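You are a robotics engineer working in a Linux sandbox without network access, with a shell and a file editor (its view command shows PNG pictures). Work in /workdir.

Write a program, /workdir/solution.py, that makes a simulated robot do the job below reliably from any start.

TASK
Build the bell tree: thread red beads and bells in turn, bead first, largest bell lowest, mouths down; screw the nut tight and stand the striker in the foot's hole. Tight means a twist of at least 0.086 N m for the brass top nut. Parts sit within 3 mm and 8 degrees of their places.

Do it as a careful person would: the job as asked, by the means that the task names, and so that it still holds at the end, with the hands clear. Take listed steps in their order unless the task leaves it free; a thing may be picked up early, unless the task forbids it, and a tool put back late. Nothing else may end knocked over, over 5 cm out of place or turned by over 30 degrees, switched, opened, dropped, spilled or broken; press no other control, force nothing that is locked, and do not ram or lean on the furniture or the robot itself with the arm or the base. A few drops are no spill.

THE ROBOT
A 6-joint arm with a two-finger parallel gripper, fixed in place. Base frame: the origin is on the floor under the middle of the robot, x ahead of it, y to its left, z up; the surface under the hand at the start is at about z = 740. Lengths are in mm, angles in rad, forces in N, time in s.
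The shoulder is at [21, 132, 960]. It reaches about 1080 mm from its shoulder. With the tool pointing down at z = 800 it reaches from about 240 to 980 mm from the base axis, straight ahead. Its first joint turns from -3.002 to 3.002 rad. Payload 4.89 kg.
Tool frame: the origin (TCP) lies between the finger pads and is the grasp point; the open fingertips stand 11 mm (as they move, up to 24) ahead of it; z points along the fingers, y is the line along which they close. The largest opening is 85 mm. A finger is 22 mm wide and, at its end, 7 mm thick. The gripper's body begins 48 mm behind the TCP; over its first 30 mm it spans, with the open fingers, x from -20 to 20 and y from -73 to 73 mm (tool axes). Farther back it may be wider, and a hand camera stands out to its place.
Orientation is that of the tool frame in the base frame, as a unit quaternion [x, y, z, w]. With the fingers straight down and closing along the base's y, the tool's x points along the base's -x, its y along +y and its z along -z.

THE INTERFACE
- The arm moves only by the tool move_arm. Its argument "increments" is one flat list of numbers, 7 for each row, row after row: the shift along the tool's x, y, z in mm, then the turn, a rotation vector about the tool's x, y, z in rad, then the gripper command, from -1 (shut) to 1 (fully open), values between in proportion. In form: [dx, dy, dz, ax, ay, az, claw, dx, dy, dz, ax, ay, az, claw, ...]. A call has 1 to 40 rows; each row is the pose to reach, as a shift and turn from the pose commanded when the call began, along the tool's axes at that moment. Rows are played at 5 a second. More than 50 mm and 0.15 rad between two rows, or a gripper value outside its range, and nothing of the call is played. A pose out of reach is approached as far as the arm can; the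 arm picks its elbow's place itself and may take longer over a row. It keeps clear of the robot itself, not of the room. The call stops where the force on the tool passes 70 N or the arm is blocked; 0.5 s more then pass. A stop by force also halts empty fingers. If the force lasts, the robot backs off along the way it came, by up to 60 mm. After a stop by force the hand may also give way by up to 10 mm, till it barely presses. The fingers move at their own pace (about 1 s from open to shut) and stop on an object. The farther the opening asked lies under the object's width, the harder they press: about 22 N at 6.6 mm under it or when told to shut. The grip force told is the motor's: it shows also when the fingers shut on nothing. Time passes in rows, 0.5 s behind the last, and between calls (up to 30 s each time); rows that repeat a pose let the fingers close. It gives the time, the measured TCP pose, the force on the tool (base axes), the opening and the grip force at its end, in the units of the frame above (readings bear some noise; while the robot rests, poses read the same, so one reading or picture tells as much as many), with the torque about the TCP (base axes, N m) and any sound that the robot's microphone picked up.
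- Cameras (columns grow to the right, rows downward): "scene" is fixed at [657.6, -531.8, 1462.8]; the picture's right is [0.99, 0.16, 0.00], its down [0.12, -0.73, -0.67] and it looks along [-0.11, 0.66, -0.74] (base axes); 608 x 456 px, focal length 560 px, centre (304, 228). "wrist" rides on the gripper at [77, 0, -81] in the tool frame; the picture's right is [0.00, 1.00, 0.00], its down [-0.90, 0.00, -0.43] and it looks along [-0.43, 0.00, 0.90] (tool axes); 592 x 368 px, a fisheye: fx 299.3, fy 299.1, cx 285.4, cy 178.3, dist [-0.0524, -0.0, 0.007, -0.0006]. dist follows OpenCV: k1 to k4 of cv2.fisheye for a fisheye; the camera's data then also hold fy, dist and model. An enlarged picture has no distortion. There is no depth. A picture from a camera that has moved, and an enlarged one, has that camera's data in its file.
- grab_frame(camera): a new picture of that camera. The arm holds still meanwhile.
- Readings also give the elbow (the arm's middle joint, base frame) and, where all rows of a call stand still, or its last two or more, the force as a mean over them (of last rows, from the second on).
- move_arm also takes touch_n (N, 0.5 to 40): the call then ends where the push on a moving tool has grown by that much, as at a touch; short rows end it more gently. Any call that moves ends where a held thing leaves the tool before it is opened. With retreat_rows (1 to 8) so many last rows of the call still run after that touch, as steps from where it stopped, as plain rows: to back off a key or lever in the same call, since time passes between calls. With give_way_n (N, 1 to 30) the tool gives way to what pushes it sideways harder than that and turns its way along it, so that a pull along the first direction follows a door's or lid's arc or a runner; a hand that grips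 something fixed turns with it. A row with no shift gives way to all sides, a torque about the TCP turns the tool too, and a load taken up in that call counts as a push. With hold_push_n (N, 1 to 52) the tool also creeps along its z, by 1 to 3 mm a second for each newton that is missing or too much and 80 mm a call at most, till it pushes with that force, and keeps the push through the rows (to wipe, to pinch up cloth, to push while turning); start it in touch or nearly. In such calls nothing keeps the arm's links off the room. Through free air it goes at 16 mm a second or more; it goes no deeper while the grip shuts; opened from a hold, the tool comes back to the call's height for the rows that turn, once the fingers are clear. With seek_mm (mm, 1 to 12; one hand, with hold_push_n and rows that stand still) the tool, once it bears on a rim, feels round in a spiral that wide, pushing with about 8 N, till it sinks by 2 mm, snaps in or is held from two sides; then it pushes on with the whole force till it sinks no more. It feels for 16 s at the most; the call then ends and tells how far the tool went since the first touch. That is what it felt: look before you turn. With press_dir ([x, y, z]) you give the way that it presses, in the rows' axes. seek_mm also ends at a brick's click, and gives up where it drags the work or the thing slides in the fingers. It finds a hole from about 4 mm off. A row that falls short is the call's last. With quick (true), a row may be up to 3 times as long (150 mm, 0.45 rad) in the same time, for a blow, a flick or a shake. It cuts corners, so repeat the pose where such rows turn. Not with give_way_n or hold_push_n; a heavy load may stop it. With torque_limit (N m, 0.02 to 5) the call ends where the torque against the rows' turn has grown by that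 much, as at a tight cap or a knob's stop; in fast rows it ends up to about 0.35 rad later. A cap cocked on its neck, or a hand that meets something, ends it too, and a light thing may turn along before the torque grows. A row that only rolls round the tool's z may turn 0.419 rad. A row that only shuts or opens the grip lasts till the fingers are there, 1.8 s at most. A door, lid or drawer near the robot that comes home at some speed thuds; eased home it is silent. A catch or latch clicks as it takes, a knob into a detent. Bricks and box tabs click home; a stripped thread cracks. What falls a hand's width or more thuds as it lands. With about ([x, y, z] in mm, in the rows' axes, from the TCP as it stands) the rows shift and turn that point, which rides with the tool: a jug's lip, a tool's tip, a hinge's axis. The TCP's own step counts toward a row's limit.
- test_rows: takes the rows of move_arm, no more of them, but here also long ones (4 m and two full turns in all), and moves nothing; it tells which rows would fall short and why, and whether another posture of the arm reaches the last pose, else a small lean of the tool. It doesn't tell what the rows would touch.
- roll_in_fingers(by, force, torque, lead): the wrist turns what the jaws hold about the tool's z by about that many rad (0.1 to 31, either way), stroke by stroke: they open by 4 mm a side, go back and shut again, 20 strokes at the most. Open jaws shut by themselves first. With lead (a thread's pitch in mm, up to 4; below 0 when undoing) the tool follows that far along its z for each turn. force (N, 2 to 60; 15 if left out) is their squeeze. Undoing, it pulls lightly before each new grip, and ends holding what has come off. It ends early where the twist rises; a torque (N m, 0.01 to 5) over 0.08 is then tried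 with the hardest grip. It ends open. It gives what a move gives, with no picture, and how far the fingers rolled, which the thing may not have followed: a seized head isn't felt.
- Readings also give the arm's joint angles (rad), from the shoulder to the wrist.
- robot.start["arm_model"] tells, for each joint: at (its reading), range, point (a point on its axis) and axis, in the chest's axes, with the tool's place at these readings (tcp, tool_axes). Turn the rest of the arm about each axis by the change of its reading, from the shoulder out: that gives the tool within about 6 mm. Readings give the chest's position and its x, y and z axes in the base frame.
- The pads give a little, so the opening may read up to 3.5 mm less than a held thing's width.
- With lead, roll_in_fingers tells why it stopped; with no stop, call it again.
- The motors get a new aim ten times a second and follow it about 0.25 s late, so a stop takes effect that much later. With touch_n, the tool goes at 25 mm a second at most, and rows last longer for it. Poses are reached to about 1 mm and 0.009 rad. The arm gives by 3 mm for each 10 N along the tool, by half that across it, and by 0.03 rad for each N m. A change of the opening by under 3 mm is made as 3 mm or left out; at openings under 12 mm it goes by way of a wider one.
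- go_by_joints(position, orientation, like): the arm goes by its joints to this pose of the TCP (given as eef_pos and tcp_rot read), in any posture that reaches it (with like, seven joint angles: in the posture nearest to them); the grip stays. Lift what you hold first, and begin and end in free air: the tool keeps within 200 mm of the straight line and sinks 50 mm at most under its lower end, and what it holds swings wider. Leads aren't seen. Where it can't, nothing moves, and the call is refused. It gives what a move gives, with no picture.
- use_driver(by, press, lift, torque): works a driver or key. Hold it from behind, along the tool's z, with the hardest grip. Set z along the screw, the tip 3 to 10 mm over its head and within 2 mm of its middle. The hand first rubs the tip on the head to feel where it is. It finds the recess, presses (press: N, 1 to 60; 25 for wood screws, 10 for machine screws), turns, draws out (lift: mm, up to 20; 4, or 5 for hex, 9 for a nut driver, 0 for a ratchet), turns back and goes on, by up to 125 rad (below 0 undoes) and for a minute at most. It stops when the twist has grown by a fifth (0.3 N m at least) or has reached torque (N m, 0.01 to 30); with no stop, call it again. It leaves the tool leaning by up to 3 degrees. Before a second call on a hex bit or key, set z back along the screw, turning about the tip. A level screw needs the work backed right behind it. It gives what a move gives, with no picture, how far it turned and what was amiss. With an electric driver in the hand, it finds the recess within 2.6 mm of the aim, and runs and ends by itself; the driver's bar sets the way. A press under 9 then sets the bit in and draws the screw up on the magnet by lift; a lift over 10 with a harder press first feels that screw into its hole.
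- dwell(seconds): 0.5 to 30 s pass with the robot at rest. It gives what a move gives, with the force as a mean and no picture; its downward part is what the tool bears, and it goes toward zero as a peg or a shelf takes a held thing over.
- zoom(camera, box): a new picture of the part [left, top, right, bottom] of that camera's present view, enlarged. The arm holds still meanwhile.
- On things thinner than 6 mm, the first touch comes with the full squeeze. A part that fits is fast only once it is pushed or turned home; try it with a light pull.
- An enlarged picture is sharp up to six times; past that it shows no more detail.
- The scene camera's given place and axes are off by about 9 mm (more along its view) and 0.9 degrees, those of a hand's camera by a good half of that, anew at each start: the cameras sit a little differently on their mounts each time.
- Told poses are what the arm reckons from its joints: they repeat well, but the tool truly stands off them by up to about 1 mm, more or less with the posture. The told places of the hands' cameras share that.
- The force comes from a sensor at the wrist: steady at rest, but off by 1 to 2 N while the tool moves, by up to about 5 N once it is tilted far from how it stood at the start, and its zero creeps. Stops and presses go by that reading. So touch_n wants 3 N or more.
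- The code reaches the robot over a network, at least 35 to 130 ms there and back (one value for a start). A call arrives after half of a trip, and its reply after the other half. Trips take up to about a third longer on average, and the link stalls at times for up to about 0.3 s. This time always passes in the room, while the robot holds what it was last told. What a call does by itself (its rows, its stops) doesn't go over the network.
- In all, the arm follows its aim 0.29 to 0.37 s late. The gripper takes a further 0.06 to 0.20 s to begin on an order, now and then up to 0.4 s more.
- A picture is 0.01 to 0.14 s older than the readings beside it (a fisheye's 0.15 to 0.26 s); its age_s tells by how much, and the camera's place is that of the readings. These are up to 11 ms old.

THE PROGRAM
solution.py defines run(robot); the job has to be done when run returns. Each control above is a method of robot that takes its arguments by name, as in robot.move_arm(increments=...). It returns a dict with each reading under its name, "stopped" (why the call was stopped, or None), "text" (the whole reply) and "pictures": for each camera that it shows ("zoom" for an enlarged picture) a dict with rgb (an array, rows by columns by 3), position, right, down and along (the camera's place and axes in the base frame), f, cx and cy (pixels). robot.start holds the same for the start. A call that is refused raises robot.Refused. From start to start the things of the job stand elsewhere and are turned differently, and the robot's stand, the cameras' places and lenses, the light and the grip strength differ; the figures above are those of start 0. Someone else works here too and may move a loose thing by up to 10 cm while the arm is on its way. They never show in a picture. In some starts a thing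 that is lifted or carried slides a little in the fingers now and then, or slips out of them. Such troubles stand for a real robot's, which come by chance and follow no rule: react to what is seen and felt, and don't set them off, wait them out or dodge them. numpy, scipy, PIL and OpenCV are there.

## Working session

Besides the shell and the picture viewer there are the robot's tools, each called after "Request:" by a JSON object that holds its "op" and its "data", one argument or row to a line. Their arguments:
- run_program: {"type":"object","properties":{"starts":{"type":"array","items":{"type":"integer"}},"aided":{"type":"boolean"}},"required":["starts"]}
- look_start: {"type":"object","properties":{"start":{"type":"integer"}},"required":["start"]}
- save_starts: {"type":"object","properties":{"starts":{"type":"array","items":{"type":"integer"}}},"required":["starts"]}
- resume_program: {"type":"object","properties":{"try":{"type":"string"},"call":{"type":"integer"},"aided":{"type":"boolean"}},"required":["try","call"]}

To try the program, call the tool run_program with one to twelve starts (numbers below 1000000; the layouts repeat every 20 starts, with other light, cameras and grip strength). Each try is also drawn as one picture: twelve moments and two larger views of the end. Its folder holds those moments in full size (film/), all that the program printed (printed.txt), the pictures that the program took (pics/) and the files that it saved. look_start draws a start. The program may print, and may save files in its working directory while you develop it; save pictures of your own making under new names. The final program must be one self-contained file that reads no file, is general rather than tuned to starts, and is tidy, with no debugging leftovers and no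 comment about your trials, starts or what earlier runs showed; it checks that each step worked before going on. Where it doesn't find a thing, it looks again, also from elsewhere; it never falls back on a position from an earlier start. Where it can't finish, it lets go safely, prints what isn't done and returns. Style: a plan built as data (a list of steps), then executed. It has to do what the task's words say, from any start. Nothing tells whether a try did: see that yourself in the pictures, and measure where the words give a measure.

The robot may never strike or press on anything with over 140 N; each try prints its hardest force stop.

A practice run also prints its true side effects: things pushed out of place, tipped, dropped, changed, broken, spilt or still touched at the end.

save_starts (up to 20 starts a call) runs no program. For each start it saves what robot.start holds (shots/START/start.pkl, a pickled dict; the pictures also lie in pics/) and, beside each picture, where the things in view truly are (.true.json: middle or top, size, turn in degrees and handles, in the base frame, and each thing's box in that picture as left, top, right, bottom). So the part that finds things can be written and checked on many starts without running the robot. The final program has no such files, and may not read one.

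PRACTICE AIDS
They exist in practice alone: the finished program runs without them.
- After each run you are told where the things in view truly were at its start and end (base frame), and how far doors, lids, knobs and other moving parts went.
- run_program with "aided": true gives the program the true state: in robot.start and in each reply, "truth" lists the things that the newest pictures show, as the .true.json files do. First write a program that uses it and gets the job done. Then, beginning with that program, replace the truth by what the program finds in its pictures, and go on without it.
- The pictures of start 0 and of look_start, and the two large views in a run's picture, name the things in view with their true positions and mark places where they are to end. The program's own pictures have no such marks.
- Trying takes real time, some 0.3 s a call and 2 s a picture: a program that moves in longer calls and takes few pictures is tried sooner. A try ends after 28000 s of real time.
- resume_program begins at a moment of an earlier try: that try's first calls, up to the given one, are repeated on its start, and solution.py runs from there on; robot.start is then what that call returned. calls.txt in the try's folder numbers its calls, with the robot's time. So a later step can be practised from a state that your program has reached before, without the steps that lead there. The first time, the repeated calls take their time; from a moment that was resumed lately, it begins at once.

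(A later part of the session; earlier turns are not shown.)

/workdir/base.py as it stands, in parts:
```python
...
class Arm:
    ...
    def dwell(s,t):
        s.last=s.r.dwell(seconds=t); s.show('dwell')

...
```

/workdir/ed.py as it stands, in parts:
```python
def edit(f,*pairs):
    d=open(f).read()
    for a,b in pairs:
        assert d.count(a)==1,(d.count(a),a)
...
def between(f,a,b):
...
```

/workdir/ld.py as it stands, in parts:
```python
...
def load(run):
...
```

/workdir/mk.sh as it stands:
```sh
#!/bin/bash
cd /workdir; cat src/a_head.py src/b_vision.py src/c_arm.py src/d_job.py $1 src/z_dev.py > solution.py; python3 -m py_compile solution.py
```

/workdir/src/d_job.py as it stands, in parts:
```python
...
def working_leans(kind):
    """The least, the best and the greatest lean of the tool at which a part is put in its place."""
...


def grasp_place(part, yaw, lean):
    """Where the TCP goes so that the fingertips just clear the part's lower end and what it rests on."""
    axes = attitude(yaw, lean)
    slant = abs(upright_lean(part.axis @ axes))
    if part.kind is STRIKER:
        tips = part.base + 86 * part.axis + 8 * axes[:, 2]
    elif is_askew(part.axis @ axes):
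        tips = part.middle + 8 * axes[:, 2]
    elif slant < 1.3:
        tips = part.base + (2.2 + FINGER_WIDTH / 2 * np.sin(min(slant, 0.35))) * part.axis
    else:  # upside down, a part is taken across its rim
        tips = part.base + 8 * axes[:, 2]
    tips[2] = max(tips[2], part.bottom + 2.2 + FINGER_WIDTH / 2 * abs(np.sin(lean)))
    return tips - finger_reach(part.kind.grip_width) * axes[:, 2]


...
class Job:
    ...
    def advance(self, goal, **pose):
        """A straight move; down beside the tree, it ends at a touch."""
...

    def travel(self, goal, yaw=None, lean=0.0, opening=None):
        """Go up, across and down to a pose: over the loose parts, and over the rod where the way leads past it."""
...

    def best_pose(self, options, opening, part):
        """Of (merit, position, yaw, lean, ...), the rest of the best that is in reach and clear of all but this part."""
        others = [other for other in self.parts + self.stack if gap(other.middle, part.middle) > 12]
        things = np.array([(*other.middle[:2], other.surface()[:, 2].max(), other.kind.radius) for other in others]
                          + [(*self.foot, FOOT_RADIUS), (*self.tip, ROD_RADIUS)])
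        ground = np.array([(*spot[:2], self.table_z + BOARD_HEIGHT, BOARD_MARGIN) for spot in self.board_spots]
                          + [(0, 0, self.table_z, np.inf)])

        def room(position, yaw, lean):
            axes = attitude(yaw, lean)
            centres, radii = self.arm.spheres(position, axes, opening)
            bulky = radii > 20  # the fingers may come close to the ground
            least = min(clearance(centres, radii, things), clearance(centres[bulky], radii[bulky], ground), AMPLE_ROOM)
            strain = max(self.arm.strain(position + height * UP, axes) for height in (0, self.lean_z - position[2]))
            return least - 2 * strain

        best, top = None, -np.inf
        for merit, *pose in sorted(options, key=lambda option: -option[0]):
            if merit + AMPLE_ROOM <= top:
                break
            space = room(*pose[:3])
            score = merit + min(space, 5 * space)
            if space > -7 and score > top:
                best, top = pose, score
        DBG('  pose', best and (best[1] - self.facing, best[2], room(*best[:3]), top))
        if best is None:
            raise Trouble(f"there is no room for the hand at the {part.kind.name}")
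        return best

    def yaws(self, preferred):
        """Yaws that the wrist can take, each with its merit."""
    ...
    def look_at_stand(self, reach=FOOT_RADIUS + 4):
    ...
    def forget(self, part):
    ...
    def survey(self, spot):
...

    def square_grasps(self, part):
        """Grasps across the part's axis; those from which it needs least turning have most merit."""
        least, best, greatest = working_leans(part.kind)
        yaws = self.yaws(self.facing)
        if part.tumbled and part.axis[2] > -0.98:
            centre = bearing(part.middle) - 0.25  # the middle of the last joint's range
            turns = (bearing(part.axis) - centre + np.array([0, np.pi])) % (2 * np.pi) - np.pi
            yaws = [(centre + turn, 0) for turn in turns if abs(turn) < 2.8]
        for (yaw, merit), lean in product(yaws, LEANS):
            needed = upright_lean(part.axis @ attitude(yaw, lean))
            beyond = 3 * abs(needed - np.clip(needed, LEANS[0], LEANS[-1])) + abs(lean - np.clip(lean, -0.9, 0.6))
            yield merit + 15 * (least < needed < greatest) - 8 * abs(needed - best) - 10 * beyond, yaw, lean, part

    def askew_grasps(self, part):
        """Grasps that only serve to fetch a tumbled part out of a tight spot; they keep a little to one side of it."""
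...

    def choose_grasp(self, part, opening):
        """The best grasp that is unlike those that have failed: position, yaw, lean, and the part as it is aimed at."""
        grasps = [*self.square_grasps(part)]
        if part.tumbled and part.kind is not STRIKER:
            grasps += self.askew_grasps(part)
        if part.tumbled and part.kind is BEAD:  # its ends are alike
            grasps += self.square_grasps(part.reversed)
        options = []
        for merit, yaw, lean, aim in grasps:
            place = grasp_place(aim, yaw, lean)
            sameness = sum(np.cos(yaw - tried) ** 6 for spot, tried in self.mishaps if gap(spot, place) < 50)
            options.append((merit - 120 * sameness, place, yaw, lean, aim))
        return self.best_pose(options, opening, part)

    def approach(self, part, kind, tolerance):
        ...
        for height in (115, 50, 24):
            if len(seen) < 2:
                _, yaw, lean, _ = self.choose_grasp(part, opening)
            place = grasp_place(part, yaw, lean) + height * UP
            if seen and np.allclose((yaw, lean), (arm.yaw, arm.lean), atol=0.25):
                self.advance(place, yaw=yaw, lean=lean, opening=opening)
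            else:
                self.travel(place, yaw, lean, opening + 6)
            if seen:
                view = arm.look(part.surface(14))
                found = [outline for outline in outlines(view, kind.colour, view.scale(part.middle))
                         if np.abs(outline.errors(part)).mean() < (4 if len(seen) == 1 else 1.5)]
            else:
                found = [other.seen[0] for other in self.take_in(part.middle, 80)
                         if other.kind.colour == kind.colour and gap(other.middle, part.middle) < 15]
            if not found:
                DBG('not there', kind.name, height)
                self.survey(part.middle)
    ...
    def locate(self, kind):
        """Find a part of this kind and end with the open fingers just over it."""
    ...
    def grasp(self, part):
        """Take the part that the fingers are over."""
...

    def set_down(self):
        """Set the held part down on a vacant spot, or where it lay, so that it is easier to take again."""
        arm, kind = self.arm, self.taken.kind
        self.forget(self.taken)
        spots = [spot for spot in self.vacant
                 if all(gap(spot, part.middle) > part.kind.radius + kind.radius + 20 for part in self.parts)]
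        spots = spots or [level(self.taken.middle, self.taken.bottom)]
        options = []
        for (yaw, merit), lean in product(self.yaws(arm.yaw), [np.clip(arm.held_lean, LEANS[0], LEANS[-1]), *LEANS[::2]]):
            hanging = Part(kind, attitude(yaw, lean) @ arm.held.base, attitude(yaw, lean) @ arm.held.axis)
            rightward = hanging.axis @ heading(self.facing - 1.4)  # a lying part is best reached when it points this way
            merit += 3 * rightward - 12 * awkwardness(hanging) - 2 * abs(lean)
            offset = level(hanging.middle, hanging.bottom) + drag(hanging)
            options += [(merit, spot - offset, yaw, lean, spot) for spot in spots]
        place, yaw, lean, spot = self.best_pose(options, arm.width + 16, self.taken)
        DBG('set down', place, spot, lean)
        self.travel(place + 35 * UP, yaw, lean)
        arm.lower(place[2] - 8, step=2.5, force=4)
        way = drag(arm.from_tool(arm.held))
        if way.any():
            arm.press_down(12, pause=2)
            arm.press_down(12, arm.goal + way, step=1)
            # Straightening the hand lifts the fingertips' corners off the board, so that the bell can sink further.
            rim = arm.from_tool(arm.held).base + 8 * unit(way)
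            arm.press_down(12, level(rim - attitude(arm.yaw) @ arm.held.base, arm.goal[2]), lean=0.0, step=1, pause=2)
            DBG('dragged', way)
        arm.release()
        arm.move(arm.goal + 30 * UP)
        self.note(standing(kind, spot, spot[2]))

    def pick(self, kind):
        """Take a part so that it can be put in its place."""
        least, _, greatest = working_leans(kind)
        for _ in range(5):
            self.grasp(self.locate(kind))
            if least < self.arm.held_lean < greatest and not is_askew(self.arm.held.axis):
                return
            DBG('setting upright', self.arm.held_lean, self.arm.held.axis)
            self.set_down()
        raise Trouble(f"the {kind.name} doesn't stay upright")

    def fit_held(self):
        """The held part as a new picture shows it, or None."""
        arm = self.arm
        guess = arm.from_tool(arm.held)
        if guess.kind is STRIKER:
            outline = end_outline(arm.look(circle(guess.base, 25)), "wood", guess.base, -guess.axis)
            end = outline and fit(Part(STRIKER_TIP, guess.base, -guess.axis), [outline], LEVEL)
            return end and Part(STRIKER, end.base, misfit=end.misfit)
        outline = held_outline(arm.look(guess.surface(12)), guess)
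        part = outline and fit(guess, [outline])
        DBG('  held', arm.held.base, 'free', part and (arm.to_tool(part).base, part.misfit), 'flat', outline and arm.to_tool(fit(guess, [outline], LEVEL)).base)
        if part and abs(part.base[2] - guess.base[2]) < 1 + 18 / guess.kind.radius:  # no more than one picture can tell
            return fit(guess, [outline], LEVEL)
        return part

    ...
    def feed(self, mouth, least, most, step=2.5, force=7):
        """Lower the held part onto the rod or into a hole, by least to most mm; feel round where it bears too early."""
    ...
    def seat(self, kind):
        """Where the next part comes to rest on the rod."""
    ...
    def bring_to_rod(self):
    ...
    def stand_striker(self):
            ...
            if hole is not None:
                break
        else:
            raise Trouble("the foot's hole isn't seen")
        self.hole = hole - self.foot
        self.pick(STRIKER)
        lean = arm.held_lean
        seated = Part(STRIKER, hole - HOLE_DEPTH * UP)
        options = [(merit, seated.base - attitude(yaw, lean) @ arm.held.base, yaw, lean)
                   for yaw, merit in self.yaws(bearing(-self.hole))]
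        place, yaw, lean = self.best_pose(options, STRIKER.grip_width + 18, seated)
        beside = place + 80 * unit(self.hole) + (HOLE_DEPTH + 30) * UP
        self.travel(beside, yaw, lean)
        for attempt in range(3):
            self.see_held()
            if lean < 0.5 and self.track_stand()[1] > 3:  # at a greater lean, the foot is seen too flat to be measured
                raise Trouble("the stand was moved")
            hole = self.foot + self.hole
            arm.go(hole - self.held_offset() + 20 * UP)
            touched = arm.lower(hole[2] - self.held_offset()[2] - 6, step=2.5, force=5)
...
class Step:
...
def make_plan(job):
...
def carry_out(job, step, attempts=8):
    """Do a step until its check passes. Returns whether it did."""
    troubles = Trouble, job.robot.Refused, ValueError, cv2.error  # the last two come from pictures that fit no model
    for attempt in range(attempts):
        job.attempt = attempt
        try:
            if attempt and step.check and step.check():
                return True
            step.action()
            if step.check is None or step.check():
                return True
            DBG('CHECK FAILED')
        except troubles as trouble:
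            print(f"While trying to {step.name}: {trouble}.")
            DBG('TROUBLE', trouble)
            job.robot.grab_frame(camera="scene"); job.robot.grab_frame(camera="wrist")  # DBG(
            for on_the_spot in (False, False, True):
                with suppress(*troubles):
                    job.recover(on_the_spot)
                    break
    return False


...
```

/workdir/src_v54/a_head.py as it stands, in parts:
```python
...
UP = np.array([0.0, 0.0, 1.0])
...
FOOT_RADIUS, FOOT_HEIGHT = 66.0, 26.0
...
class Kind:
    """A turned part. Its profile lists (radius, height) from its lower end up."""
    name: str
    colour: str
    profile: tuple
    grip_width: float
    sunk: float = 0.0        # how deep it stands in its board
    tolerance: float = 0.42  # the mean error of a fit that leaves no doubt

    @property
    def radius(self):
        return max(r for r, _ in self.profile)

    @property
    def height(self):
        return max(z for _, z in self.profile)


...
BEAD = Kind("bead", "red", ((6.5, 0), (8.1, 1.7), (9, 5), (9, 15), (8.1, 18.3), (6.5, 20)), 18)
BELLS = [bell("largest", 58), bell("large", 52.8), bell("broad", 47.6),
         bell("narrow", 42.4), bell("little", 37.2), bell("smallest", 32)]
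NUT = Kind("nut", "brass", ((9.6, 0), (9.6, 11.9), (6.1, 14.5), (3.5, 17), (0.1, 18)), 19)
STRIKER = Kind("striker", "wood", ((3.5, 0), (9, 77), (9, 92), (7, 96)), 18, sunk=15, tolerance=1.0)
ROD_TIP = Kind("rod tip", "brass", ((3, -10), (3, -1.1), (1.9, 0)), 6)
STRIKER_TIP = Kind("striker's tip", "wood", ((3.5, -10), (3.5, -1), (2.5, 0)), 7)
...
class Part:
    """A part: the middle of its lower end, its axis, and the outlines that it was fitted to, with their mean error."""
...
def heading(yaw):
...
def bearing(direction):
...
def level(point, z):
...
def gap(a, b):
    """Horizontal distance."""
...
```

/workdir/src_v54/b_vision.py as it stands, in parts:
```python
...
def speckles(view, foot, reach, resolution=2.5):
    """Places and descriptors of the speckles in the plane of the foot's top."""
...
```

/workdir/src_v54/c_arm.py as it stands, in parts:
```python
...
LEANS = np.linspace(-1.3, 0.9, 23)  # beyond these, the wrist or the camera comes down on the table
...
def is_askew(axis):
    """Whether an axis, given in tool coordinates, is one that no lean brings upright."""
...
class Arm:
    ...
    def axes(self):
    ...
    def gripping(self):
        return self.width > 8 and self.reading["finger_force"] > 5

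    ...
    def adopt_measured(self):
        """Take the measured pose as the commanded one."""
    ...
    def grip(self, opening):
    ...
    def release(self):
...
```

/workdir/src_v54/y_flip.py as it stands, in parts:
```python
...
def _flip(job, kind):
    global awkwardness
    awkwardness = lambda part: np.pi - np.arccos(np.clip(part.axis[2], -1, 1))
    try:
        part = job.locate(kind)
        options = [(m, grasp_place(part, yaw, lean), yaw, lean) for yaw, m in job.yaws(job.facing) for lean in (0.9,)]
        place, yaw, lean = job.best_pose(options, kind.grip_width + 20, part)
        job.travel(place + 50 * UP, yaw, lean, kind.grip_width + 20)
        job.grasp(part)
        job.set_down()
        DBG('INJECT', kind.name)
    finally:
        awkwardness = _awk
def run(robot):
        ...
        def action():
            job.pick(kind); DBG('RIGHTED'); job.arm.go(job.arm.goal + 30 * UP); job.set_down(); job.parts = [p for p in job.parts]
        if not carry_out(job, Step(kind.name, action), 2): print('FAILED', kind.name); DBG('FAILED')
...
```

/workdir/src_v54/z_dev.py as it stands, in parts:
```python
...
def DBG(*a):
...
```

```bash
cd /workdir && cat > e22.py <<'EOF'
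from ed import *
edit('src/a_head.py',
('''    sunk: float = 0.0        # how deep it stands in its board
    tolerance: float = 0.42  # the mean error of a fit that leaves no doubt
''', '''    grip_height: float = 0.0  # where a long part is taken
    sunk: float = 0.0         # how deep it stands in its board
    tolerance: float = 0.42   # the mean error of a fit that leaves no doubt
'''),
('''(7, 96)), 18, sunk=15, tolerance=1.0)
''', '''(7, 96)), 18, grip_height=86, sunk=15, tolerance=1.0)
STRIKER_BY_SHAFT = [replace(STRIKER, grip_width=7, grip_height=height) for height in (58, 43, 28, 13)]
'''))
edit('src/c_arm.py', ('self.width > 8 and', 'self.width > 3 and'))
edit('src/d_job.py',
('''    if part.kind is STRIKER:
        tips = part.base + 86 * part.axis + 8 * axes[:, 2]
''', '''    if part.kind.grip_height:
        tips = part.base + part.kind.grip_height * part.axis + min(part.kind.grip_width - 2, 8) * axes[:, 2]
'''),
('''    def best_pose(self, options, opening, part):
        """Of (merit, position, yaw, lean, ...), the rest of the best that is in reach and clear of all but this part."""
''', '''    def best_pose(self, options, part):
        """Of (merit, position, yaw, lean, opening, ...), the rest of the best in reach and clear of all but this part."""
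'''),
('def room(position, yaw, lean):', 'def room(position, yaw, lean, opening):'),
('space = room(*pose[:3])', 'space = room(*pose[:4])'),
('room(*best[:3])', 'room(*best[:4])'),
(between('src/d_job.py', '    def square_grasps', '        for (yaw, merit), lean in product(yaws, LEANS)'),
'''    def square_yaws(self, part):
        """The yaws at which the fingers close across the part's axis, each with its merit."""
        if not part.tumbled or part.axis[2] < -0.98:
            return self.yaws(self.facing)
        centre = bearing(part.middle) - 0.25  # the middle of the last joint's range
        turns = (bearing(part.axis) - centre + np.array([0, np.pi])) % (2 * np.pi) - np.pi
        return [(centre + turn, 0) for turn in turns if abs(turn) < 2.8]

    def square_grasps(self, part):
        """Grasps across the part's axis; those from which it needs least turning have most merit."""
        least, best, greatest = working_leans(part.kind)
'''),
('in product(yaws, LEANS):', 'in product(self.square_yaws(part), LEANS):'),
(between('src/d_job.py', '    def choose_grasp', '            if seen:\n                view'),
'''    def shaft_grasps(self, part):
        """Grasps that only serve to fetch the striker from where its head can't be reached."""
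        for (yaw, merit), lean, kind in product(self.square_yaws(part), LEANS[10:17:3], STRIKER_BY_SHAFT):
            yield merit + kind.grip_height / 20 - 8 * abs(lean) - 70, yaw, lean, replace(part, kind=kind)

    def choose_grasp(self, part):
        """The best grasp that is unlike those that have failed: position, yaw, lean, opening, and the part as aimed at."""
        grasps = [*self.square_grasps(part)]
        if part.tumbled:
            grasps += self.shaft_grasps(part) if part.kind is STRIKER else self.askew_grasps(part)
        if part.tumbled and part.kind is BEAD:  # its ends are alike
            grasps += self.square_grasps(part.reversed)
        options = []
        for merit, yaw, lean, aim in grasps:
            place, near = grasp_place(aim, yaw, lean), 10 if aim.kind in STRIKER_BY_SHAFT else 50
            sameness = sum(np.cos(yaw - tried) ** 6 for spot, tried in self.mishaps if gap(spot, place) < near)
            opening = aim.kind.grip_width + (20 if self.attempt < 2 else 12)
            options.append((merit - 120 * sameness, place, yaw, lean, opening, aim))
        return self.best_pose(options, part)

    def approach(self, part, kind, tolerance):
        """Come down on a noted part, looking at it on the way. Returns it if it is of this kind and rests there."""
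        arm, seen = self.arm, []
        if part.tumbled:  # it has just been examined, and from low down it would run together with its neighbours
            place, yaw, lean, opening, part = self.choose_grasp(part)
            self.travel(place + 50 * UP, yaw, lean, opening)
            return part
        for height in (115, 50, 24):
            if len(seen) < 2:
                _, yaw, lean, opening, _ = self.choose_grasp(replace(part, kind=kind))
            place = grasp_place(part, yaw, lean) + height * UP
            if seen and np.allclose((yaw, lean), (arm.yaw, arm.lean), atol=0.25):
                self.advance(place, yaw=yaw, lean=lean, opening=opening)
            else:
                self.travel(place, yaw, lean, opening + 6)
'''),
('''    def set_down(self):''', '''    def set_down(self, kind):'''),
('''        arm, kind = self.arm, self.taken.kind
        self.forget(self.taken)
''', '''        arm = self.arm
        self.forget(self.taken)
'''),
('''[(merit, spot - offset, yaw, lean, spot) for spot in spots]
        place, yaw, lean, spot = self.best_pose(options, arm.width + 16, self.taken)
''', '''[(merit, spot - offset, yaw, lean, arm.width + 16, spot) for spot in spots]
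        place, yaw, lean, _, spot = self.best_pose(options, self.taken)
'''),
('''            if least < self.arm.held_lean < greatest and not is_askew(self.arm.held.axis):
''', '''            held = self.arm.held
            if held.kind is kind and least < self.arm.held_lean < greatest and not is_askew(held.axis):
'''),
('            self.set_down()\n', '            self.set_down(kind)\n'),
('''@ arm.held.base, yaw, lean)
                   for yaw, merit in self.yaws(bearing(-self.hole))]
        place, yaw, lean = self.best_pose(options, STRIKER.grip_width + 18, seated)
''', '''@ arm.held.base, yaw, lean, STRIKER.grip_width + 18)
                   for yaw, merit in self.yaws(bearing(-self.hole))]
        place, yaw, lean, _ = self.best_pose(options, seated)
'''),
('''            job.robot.grab_frame(camera="scene"); job.robot.grab_frame(camera="wrist")  # DBG(
''', ''))
edit('src/y_flip.py', ('yaw, lean) for yaw, m', 'yaw, lean, kind.grip_width + 20) for yaw, m'),
 ('place, yaw, lean = job.best_pose(options, kind.grip_width + 20, part)', 'place, yaw, lean, _ = job.best_pose(options, part)'),
 ('        job.set_down()\n', '        job.set_down(kind)\n'), ('job.set_down(); job.parts', 'job.set_down(kind); job.parts'))
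EOF
python3 e22.py && cat src/y_slip.py && ./mk.sh && python3 lint.py
```

```text
# ---- development: let go of parts at random moments of the carry
class _Slipper:
    def __init__(s, robot):
        s._r = robot; s.rows_left = None; s.start = robot.start; s.Refused = robot.Refused
    def __getattr__(s, name):
        return getattr(s._r, name)
    def move_arm(s, increments, **kw):
        if s.rows_left is not None and kw: s.rows_left = None
        if s.rows_left is not None:
            n = len(increments) // 7
            if s.rows_left < n:
                increments = list(increments)
                for i in range(s.rows_left, n): increments[7 * i + 6] = s.claw
                if n < 38: increments += increments[-7:] * 2
                s.rows_left = None; DBG('INJECT', s.what)
            else: s.rows_left -= n
        return s._r.move_arm(increments=increments, **kw)
_pick = Job.pick
def _pick2(self, kind):
    _pick(self, kind)
    p = 0.2 if kind is BEAD else 0.55
    if self.attempt == 0 and self.rng.random() < p:
        self.robot.rows_left = int(self.rng.integers(0, 9)); self.robot.what = kind.name
        self.robot.claw = 2 * (self.arm.width + 12) / 85 - 1
Job.pick = _pick2
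def run(robot):
    job = Job(_Slipper(robot)); job.rng = np.random.default_rng(int(robot.start['pictures']['scene']['rgb'].sum()))
    for step in make_plan(job):
        DBG('=====', step.name)
        if not carry_out(job, step, 6):
            print('FAILED', step.name); DBG('FAILED'); return
    print('built')
once: ['__getattr__']
_slim {'s'}
attrs never read set()
long [(1188, 160), (1278, 161), (1448, 232), (1455, 142), (1456, 240), (1461, 132), (1462, 198), (1463, 162), (1465, 129)]
```

```bash
cd /workdir && sed -i 's/self.choose_grasp(replace(part, kind=kind))/self.choose_grasp(part)/' src/d_job.py && cat > src/y_strk.py <<'EOF'


# ---- development: let the striker fall between the foot and its board, then have it fetched
def run(robot):
    job = Job(robot); rng = np.random.default_rng(int(robot.start['pictures']['scene']['rgb'].sum()))
    plan = make_plan(job)
    carry_out(job, plan[0])
    for kind in BELLS[:2]:
        job.vacant.append(job.locate(kind).base)
        job.grasp(job.locate(kind)); job.bring_to_rod(); job.feed(job.tip, 40, 60); job.arm.release(); job.forget(job.taken)
    for kind in [kind for bell in BELLS for kind in (BEAD, bell)]:
        job.stack.append(job.seat(kind))
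    right = job.facing - np.pi / 2
    for i in range(4):
        DBG('=====', 'striker', i)
        if not carry_out(job, Step('fetch', partial(job.pick, STRIKER)), 6):
            print('FAILED', i); DBG('FAILED'); return
        DBG('FETCHED')
        arm = job.arm
        p = job.foot + rng.uniform(75, 125) * heading(right + rng.uniform(-0.7, 0.7))
        try:
            job.travel(level(p, job.clear_z - 20), job.facing + rng.uniform(-1.5, 1.5), lean=min(arm.held_lean + rng.uniform(-0.5, 0.1), 0.35))
        except Trouble as t:
            DBG('staging', t)
        arm.held = None; arm.grip(arm.width + 16); DBG('INJECT')
        job.forget(job.taken); job.mishaps = []; job.survey(arm.goal)
    print('done')
EOF
./mk.sh
```

```text
(no output)
```

Request:
{"op": "run_program", "data": {
  "starts": [113],
  "aided": true
}}

```text
start 113: the program ran to its end; ended at 704 s after 460 calls; force stops 0; side effects: none; picture: runs/033_start113/film.png
truly, at the start (base frame, mm): bell tree stand middle [650.0, 65.0, 838.0], turned -91.0 degrees; red spacer bead middle [648.0, -75.0, 768.0], turned -90.0 degrees; largest chime bell middle [668.0, 308.0, 768.0], turned -84.0 degrees; red spacer bead middle [648.0, -140.0, 768.0], turned -90.0 degrees; large chime bell middle [766.0, 229.0, 768.0], turned -84.0 degrees; red spacer bead middle [648.0, -205.0, 768.0], turned -90.0 degrees; broad chime bell middle [591.0, 209.0, 768.0], turned -84.0 degrees; red spacer bead middle [583.0, -75.0, 768.0], turned -90.0 degrees; narrow chime bell middle [756.0, 318.0, 768.0], turned -84.0 degrees; red spacer bead middle [583.0, -140.0, 768.0], turned -90.0 degrees; little chime bell middle [581.0, 298.0, 768.0], turned -84.0 degrees; red spacer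 bead middle [583.0, -205.0, 768.0], turned -90.0 degrees; smallest chime bell middle [678.0, 219.0, 768.0], turned -84.0 degrees; wooden striker middle [716.0, -185.0, 791.0], turned -90.0 degrees; brass top nut middle [716.0, -95.0, 767.0], turned -90.0 degrees; bead board middle [648.0, -140.0, 752.0], turned -90.0 degrees
truly, at the end (base frame, mm): bell tree stand middle [650.0, 65.0, 838.0], turned -91.0 degrees; largest chime bell middle [651.0, 65.0, 783.0], turned -84.0 degrees; large chime bell middle [650.0, 65.0, 810.0], turned -85.0 degrees; broad chime bell middle [650.0, 65.0, 837.0], turned -87.0 degrees; narrow chime bell middle [650.0, 65.0, 864.0], turned -85.0 degrees; little chime bell middle [650.0, 65.0, 891.0], turned -86.0 degrees; smallest chime bell middle [650.0, 65.0, 917.0], turned -86.0 degrees; wooden striker middle [649.0, 15.0, 794.0], turned -5.0 degrees; brass top nut middle [650.0, 65.0, 936.0], turned -133.0 degrees; bead board middle [647.0, -137.0, 752.0], turned -90.0 degrees; bell board middle [673.0, 263.0, 749.0], turned -84.0 degrees
The bell tree is built.
```

```bash
cd /workdir && grep -E "^calib|^tip|^hole" runs/033_start113/dbg.txt; python3 - <<'EOF'
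import pickle, base64, numpy as np, re, zlib
c=pickle.load(open('runs/033_start113/calls.pkl','rb'))
st=c[0][2]; st={k:v for k,v in st.items() if k!='truth'}; st['pictures']={'wrist':st['pictures']['wrist']}
blob=base64.b64encode(zlib.compress(pickle.dumps(st))).decode()
line=[l for l in open('runs/033_start113/dbg.txt') if l.startswith('calib')][0]
me=line[line.index('['):line.index(']')+1]
open('src/y_res.py','w').write(f'''

# ---- development: go on from a moment of an earlier try
def run(robot):
    import pickle, base64, zlib
    now = robot.start
    st = pickle.loads(zlib.decompress(base64.b64decode("{blob}")))
    st['pictures']['wrist']['rgb'] = np.ascontiguousarray(cv2.imdecode(st['pictures']['wrist']['rgb'], 1)[..., ::-1])
    robot.start = st
    job = Job(robot); arm = job.arm
    arm.reading = robot.dwell(seconds=0.5); arm.adopt_measured(); arm.opening = arm.width
    arm.mount_error = np.array({me})
    job.foot = np.array([650.3, 65.0, 766.0]); job.facing = bearing(job.foot)
    for kind in [kind for bell in BELLS for kind in (BEAD, bell)]:
        job.stack.append(job.seat(kind))
    job.stack.append(Part(NUT, job.tip - 10 * UP))
    job.vacant = [np.array([x, y, 758.0]) for x, y in ((668, 308), (766, 229), (591, 209), (756, 318), (581, 298), (678, 219))]
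    job.board_spots = job.vacant + [np.array([x, y, 758.0]) for x in (583, 648) for y in (-75, -140, -205)]
    here = arm.goal
    job.travel(level(job.foot, job.clear_z), opening=60)
    job.marks = speckles(job.look_at_stand(), job.foot, FOOT_RADIUS - 5), job.foot
    job.survey(here)
    print(carry_out(job, make_plan(job)[-2]))
''')
EOF
./mk.sh src/y_res.py
```

```text
tip [649.7   66.27 927.63] 0.05
tip [649.8   66.53 936.58] 0.06
calib [-2.2312, 3.4036, -9.5242, 0.0048, -0.0022, -0.0006] 0.2 rise 8.95 foot [649.8   66.53 765.58]
hole [649.17  16.33 765.58] 0.47 50.29
```

Request:
{"op": "resume_program", "data": {
  "try": "032_start113",
  "call": 459,
  "aided": true
}}

```text
start 113: the program ran to its end; ended at 870 s after 112 calls; force stops 0; side effects: none; picture: runs/034_start113/film.png
truly, at the start (base frame, mm): bell tree stand middle [650.0, 65.0, 838.0], turned -91.0 degrees; red spacer bead middle [648.0, -75.0, 768.0], turned -90.0 degrees; largest chime bell middle [668.0, 308.0, 768.0], turned -84.0 degrees; red spacer bead middle [648.0, -140.0, 768.0], turned -90.0 degrees; large chime bell middle [766.0, 229.0, 768.0], turned -84.0 degrees; red spacer bead middle [648.0, -205.0, 768.0], turned -90.0 degrees; broad chime bell middle [591.0, 209.0, 768.0], turned -84.0 degrees; red spacer bead middle [583.0, -75.0, 768.0], turned -90.0 degrees; narrow chime bell middle [756.0, 318.0, 768.0], turned -84.0 degrees; red spacer bead middle [583.0, -140.0, 768.0], turned -90.0 degrees; little chime bell middle [581.0, 298.0, 768.0], turned -84.0 degrees; red spacer bead middle [583.0, -205.0, 768.0], turned -90.0 degrees; smallest chime bell middle [678.0, 219.0, 768.0], turned -84.0 degrees; wooden striker middle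 [716.0, -185.0, 791.0], turned -90.0 degrees; brass top nut middle [716.0, -95.0, 767.0], turned -90.0 degrees; bead board middle [648.0, -140.0, 752.0], turned -90.0 degrees
truly, at the end (base frame, mm): bell tree stand middle [650.0, 65.0, 838.0], turned -91.0 degrees; largest chime bell middle [651.0, 65.0, 783.0], turned -84.0 degrees; large chime bell middle [650.0, 65.0, 810.0], turned -85.0 degrees; broad chime bell middle [651.0, 65.0, 837.0], turned -85.0 degrees; narrow chime bell middle [650.0, 65.0, 864.0], turned -84.0 degrees; little chime bell middle [650.0, 65.0, 891.0], turned -86.0 degrees; smallest chime bell middle [650.0, 65.0, 917.0], turned -83.0 degrees; wooden striker middle [650.0, 17.0, 794.0], turned 126.0 degrees; brass top nut middle [650.0, 65.0, 936.0], turned -138.0 degrees; bead board middle [648.0, -138.0, 752.0], turned -90.0 degrees; bell board middle [673.0, 263.0, 749.0], turned -84.0 degrees
While trying to stand the striker in the foot's hole: the fingers met something.
True
```

```bash
cd /workdir && grep -v -E "dwell|zoom" runs/034_start113/dbg.txt | cut -c1-190 | sed -n 8,110p
```

```text
      #12 move_ 712.2 [662.4, -24.3, 984.6] F [1.0, -0.6, -0.6] Mz -0.01 w 85.1 0.1  
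      #15 move_ 714.8 [600.0, 100.8, 985.1] F [0.9, -0.4, -0.4] Mz 0.01 w 85.1 0.0  
      #18 move_ 717.4 [542.6, -36.5, 985.1] F [1.2, 0.0, -0.6] Mz 0.0 w 85.1 0.1  
      #21 move_ 720.0 [626.5, -158.7, 984.9] F [0.7, -0.4, -0.1] Mz -0.01 w 85.1 0.1  
examined striker 4 (array([619.94, -23.21, 756.93]), array([-0.74,  0.66, -0.17]), np.float64(740.5281725226713), 0.2879852759380801)
  pose (np.float64(2.314512814504681), np.float64(-0.9), np.float64(-6.0), np.float64(-19.34595719462886))
      #24 move_ 727.4 [582.6, 10.2, 984.5] F [0.6, -0.3, -0.1] Mz 0.0 w 38.5 0.1  
      #25 move_ 728.3 [583.2, 10.1, 946.2] F [1.5, -0.1, -0.5] Mz 0.02 w 38.5 0.0  
      #26 move_ 730.6 [582.8, 10.7, 947.4] F [1.3, -2.6, -0.8] Mz 0.12 w 38.5 0.0  
      #27 move_ 736.7 [583.2, 9.9, 815.0] F [1.4, -2.7, -0.4] Mz 0.13 w 38.5 0.1 {'touch_n': 10} 
      #28 move_ 738.7 [582.9, 10.4, 788.4] F [0.2, -2.7, 1.2] Mz 0.18 w 38.5 0.2 {'touch_n': 5} !! stopped in row 8: the force on the tool changed by as much as was asked; the commanded pose
TROUBLE the fingers met something
      #30 move_ 741.0 [582.2, 9.8, 876.8] F [0.8, -2.7, -0.6] Mz 0.13 w 38.5 0.0  
      #31 move_ 742.1 [582.3, 9.8, 947.2] F [1.5, -2.6, -1.0] Mz 0.07 w 38.5 0.0  
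      #32 move_ 744.3 [582.8, 10.3, 946.7] F [1.4, -0.1, -0.3] Mz 0.0 w 38.5 0.0  
      #33 move_ 745.2 [582.6, 9.9, 984.8] F [0.6, -0.5, -0.7] Mz -0.01 w 38.5 0.1  
      #34 move_ 749.8 [590.7, 58.6, 985.1] F [1.0, -0.1, -0.7] Mz 0.0 w 84.7 0.1  
track [-0.16 -0.09  0.  ] 897
striker None
      #38 move_ 752.4 [680.2, 68.2, 985.1] F [0.6, -0.3, -0.3] Mz 0.01 w 84.7 0.1  
track [0.19 0.24 0.  ] 914
hole [649.27  16.47 766.  ] 0.44 48.81
      #41 move_ 755.0 [669.9, -19.3, 984.9] F [1.1, 0.2, -0.3] Mz 0.0 w 84.7 0.0  
      #44 move_ 757.6 [607.0, 106.7, 984.8] F [0.7, -0.6, 0.1] Mz 0.0 w 84.7 0.0  
      #47 move_ 760.2 [549.9, -29.9, 985.1] F [1.2, -0.4, -0.1] Mz -0.01 w 84.7 0.0  
      #50 move_ 762.8 [632.9, -153.2, 985.3] F [1.5, -0.5, -0.2] Mz 0.01 w 84.7 0.0  
examined striker 4 (array([619.9 , -22.82, 756.44]), array([-0.73,  0.66, -0.2 ]), np.float64(738.7198812546957), 0.2926792400629857)
  pose (np.float64(-0.8326733877273965), np.float64(0.0), np.float64(6.0), np.float64(-62.599999999999994))
      #53 move_ 767.8 [634.8, -36.0, 984.8] F [1.4, -0.2, -0.3] Mz 0.0 w 27.3 0.0  
      #54 move_ 772.8 [634.6, -35.7, 876.1] F [0.7, -0.5, -0.4] Mz 0.02 w 27.3 0.0 {'touch_n': 10} 
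      #55 move_ 775.4 [634.2, -36.1, 830.5] F [0.8, -0.4, 0.2] Mz 0.02 w 27.3 0.1 {'touch_n': 10} 
      #56 move_ 778.1 [634.7, -35.8, 781.4] F [1.2, 0.2, 1.5] Mz 0.02 w 27.3 0.1 {'touch_n': 5} 
      #57 move_ 779.9 [634.6, -36.0, 781.9] F [0.1, -0.6, 4.1] Mz 0.0 w 7.3 37.9  
    TRUE held wooden striker [18.03 -0.22 70.98] tilt 101
  width 7.3
      #58 move_ 781.0 [634.7, -36.0, 800.2] F [0.9, -0.4, -1.1] Mz 0.0 w 7.3 37.8  
    TRUE held wooden striker [18.82  0.44 71.25] tilt 101
setting upright -1.78 [ 0.98 -0.    0.21]
  pose (np.float64(1.5), np.float64(-0.09999999999999987), np.float64(6.0), np.float64(6.705301841120908))
set down [667.37 329.95 793.9 ] [668. 308. 758.] -0.1
      #59 move_ 782.8 [633.7, -35.5, 988.8] F [1.5, 0.0, -0.1] Mz 0.0 w 7.3 37.6  
    TRUE held wooden striker [18.52  0.15 70.82] tilt 101
      #60 move_ 787.4 [655.3, 192.6, 988.2] F [1.1, -0.2, -0.5] Mz -0.01 w 7.3 37.2  
    TRUE held wooden striker [18.38 -0.17 71.16] tilt 95
      #61 move_ 789.0 [667.3, 330.1, 880.7] F [0.5, -0.2, -0.6] Mz 0.02 w 7.3 37.1  
    TRUE held wooden striker [18.86  0.04 71.68] tilt 96
      #62 move_ 790.1 [667.2, 329.5, 828.6] F [1.3, 0.2, -0.1] Mz 0.0 w 7.3 37.4  
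    TRUE held wooden striker [18.28 -0.14 71.52] tilt 95
      #63 move_ 794.3 [667.5, 329.9, 787.3] F [1.6, 0.0, 3.0] Mz 0.05 w 7.3 37.2 {'touch_n': 4} 
    TRUE held wooden striker [18.8   0.09 69.35] tilt 91
      #64 move_ 796.0 [666.7, 329.3, 786.1] F [0.6, -0.7, 0.1] Mz 0.0 w 22.9 0.2  
    TRUE new wooden striker [663. 310. 765.] tilt 86
      #65 move_ 796.8 [667.1, 329.8, 815.5] F [1.2, -0.1, -0.6] Mz -0.02 w 22.9 0.0  
  pose (np.float64(0.0), np.float64(0.30000000000000004), np.float64(6.0), np.float64(22.0))
      #66 move_ 798.1 [667.0, 329.9, 877.0] F [1.2, -0.6, -0.9] Mz -0.02 w 22.9 0.0  
      #67 move_ 801.4 [663.7, 307.6, 958.7] F [1.3, -0.4, -1.3] Mz 0.04 w 44.0 0.0  
survey [668. 308. 758.] [('striker', [647.0, 308.0, 743.0], 18.69)]
not there striker 115
      #70 move_ 803.8 [668.3, 308.1, 1024.8] F [0.7, -0.3, -1.1] Mz -0.01 w 84.7 0.0  
survey [668. 308. 758.] [('striker', [654.0, 309.0, 743.0], 20.1)]
      #73 move_ 806.0 [704.2, 314.7, 984.2] F [1.0, -0.5, -0.7] Mz 0.02 w 84.7 0.1  
      #76 move_ 808.6 [640.7, 438.3, 985.6] F [1.1, -0.3, -0.2] Mz 0.01 w 84.7 0.1  
      #79 move_ 811.2 [584.2, 301.8, 985.0] F [1.4, 0.2, -0.6] Mz 0.01 w 84.7 0.0  
      #82 move_ 813.8 [667.3, 179.6, 984.6] F [1.0, -0.5, -0.7] Mz 0.02 w 84.7 0.0  
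examined striker 4 (array([662.91, 310.42, 763.53]), array([-0.02, -1.  ,  0.07]), np.float64(756.5856553179424), 0.26634354162466256)
  pose (np.float64(-1.686182040185708), np.float64(-0.5), np.float64(6.0), np.float64(12.447480841835974))
      #85 move_ 819.7 [666.3, 199.5, 984.4] F [1.1, -0.2, -0.7] Mz 0.01 w 38.1 0.0  
      #86 move_ 820.8 [661.6, 265.0, 946.9] F [1.4, -0.1, -0.6] Mz 0.0 w 38.1 0.1  
      #87 move_ 822.4 [662.1, 265.1, 947.8] F [1.2, 0.1, -1.2] Mz 0.1 w 38.1 0.0  
      #88 move_ 827.7 [662.4, 265.1, 835.9] F [1.1, 0.5, -1.1] Mz 0.11 w 37.6 0.0 {'touch_n': 10} 
      #89 move_ 830.3 [662.3, 264.9, 786.9] F [1.3, 0.0, -1.2] Mz 0.13 w 38.1 0.1 {'touch_n': 5} 
      #90 move_ 832.2 [662.3, 264.9, 786.8] F [1.4, 0.1, -1.0] Mz 0.15 w 17.6 37.9  
    TRUE held wooden striker [29.11 -0.82 88.76] tilt 86
  width 17.6
      #91 move_ 833.2 [662.3, 265.2, 806.6] F [0.9, 0.4, -1.6] Mz 0.07 w 17.6 38.1  
    TRUE held wooden striker [28.94 -0.82 88.44] tilt 86
  pose (np.float64(1.4), 0.9985016651585219, np.float64(6.0), np.float64(6.99896872888058))
      #92 move_ 834.7 [661.8, 265.0, 946.9] F [1.0, 0.3, -1.4] Mz 0.09 w 17.6 37.7  
    TRUE held wooden striker [29.04 -0.28 88.76] tilt 86
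      #93 move_ 836.3 [662.3, 264.7, 946.8] F [0.7, 0.3, -0.7] Mz 0.02 w 17.6 37.7  
    TRUE held wooden striker [29.12 -0.74 87.92] tilt 58
      #94 move_ 842.1 [659.1, 195.0, 1054.4] F [0.7, -0.2, -0.6] Mz 0.0 w 17.6 37.6  
    TRUE held wooden striker [29.13 -0.14 88.36] tilt 57
      #95 move_ 844.2 [646.5, -65.0, 1054.6] F [0.8, 0.0, -0.5] Mz 0.01 w 17.6 38.2  
    TRUE held wooden striker [29.09 -0.69 88.56] tilt 57
      #96 move_ 845.4 [646.0, -82.2, 946.8] F [1.1, 0.2, -0.4] Mz 0.01 w 17.6 37.5  
    TRUE held wooden striker [28.98 -0.13 88.72] tilt 57
      #97 move_ 847.9 [646.3, -82.1, 946.7] F [1.4, -0.1, -2.6] Mz 0.2 w 17.6 38.0  
    TRUE held wooden striker [28.12 -0.36 88.81] tilt 0
      #98 move_ 850.9 [646.4, -81.6, 890.8] F [1.9, 0.5, -1.6] Mz 0.27 w 17.6 38.0 {'touch_n': 10} 
    TRUE held wooden striker [28.4  -0.36 88.49] tilt 0
    TRUE held wooden striker [28.43 -0.35 88.63] tilt 0
    TRUE held wooden striker [28.43 -0.35 88.63] tilt 0
  held (array([68.52,  0.17, 69.21]), 0.154039598915621)
      #101 move_ 853.1 [647.6, -3.9, 880.7] F [1.5, 0.1, -2.3] Mz 0.19 w 17.6 37.2  
    TRUE held wooden striker [28.06 -0.13 88.74] tilt 0
      #102 move_ 856.0 [647.8, -4.4, 855.1] F [1.1, 0.0, -2.2] Mz 0.16 w 17.6 37.4 {'touch_n': 5} 
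    TRUE held wooden striker [28.24  0.1  89.3 ] tilt 0
      #103 move_ 858.6 [648.0, -4.5, 840.0] F [1.1, 0.1, -1.3] Mz 0.11 w 17.6 38.3 {'touch_n': 6} !! stopped in row 10: the force on the tool changed by as much as was asked; the commanded p
    TRUE held wooden striker [28.11  0.45 89.31] tilt 0
  ok fed 21.08
      #104 move_ 860.2 [648.0, -4.5, 840.0] F [0.7, 0.3, -2.0] Mz 0.13 w 33.2 0.0  
    TRUE new wooden striker [650.  17. 794.] tilt 2
```

```bash
cd /workdir && ./mk.sh src/y_strk.py
```

```text
(no output)
```

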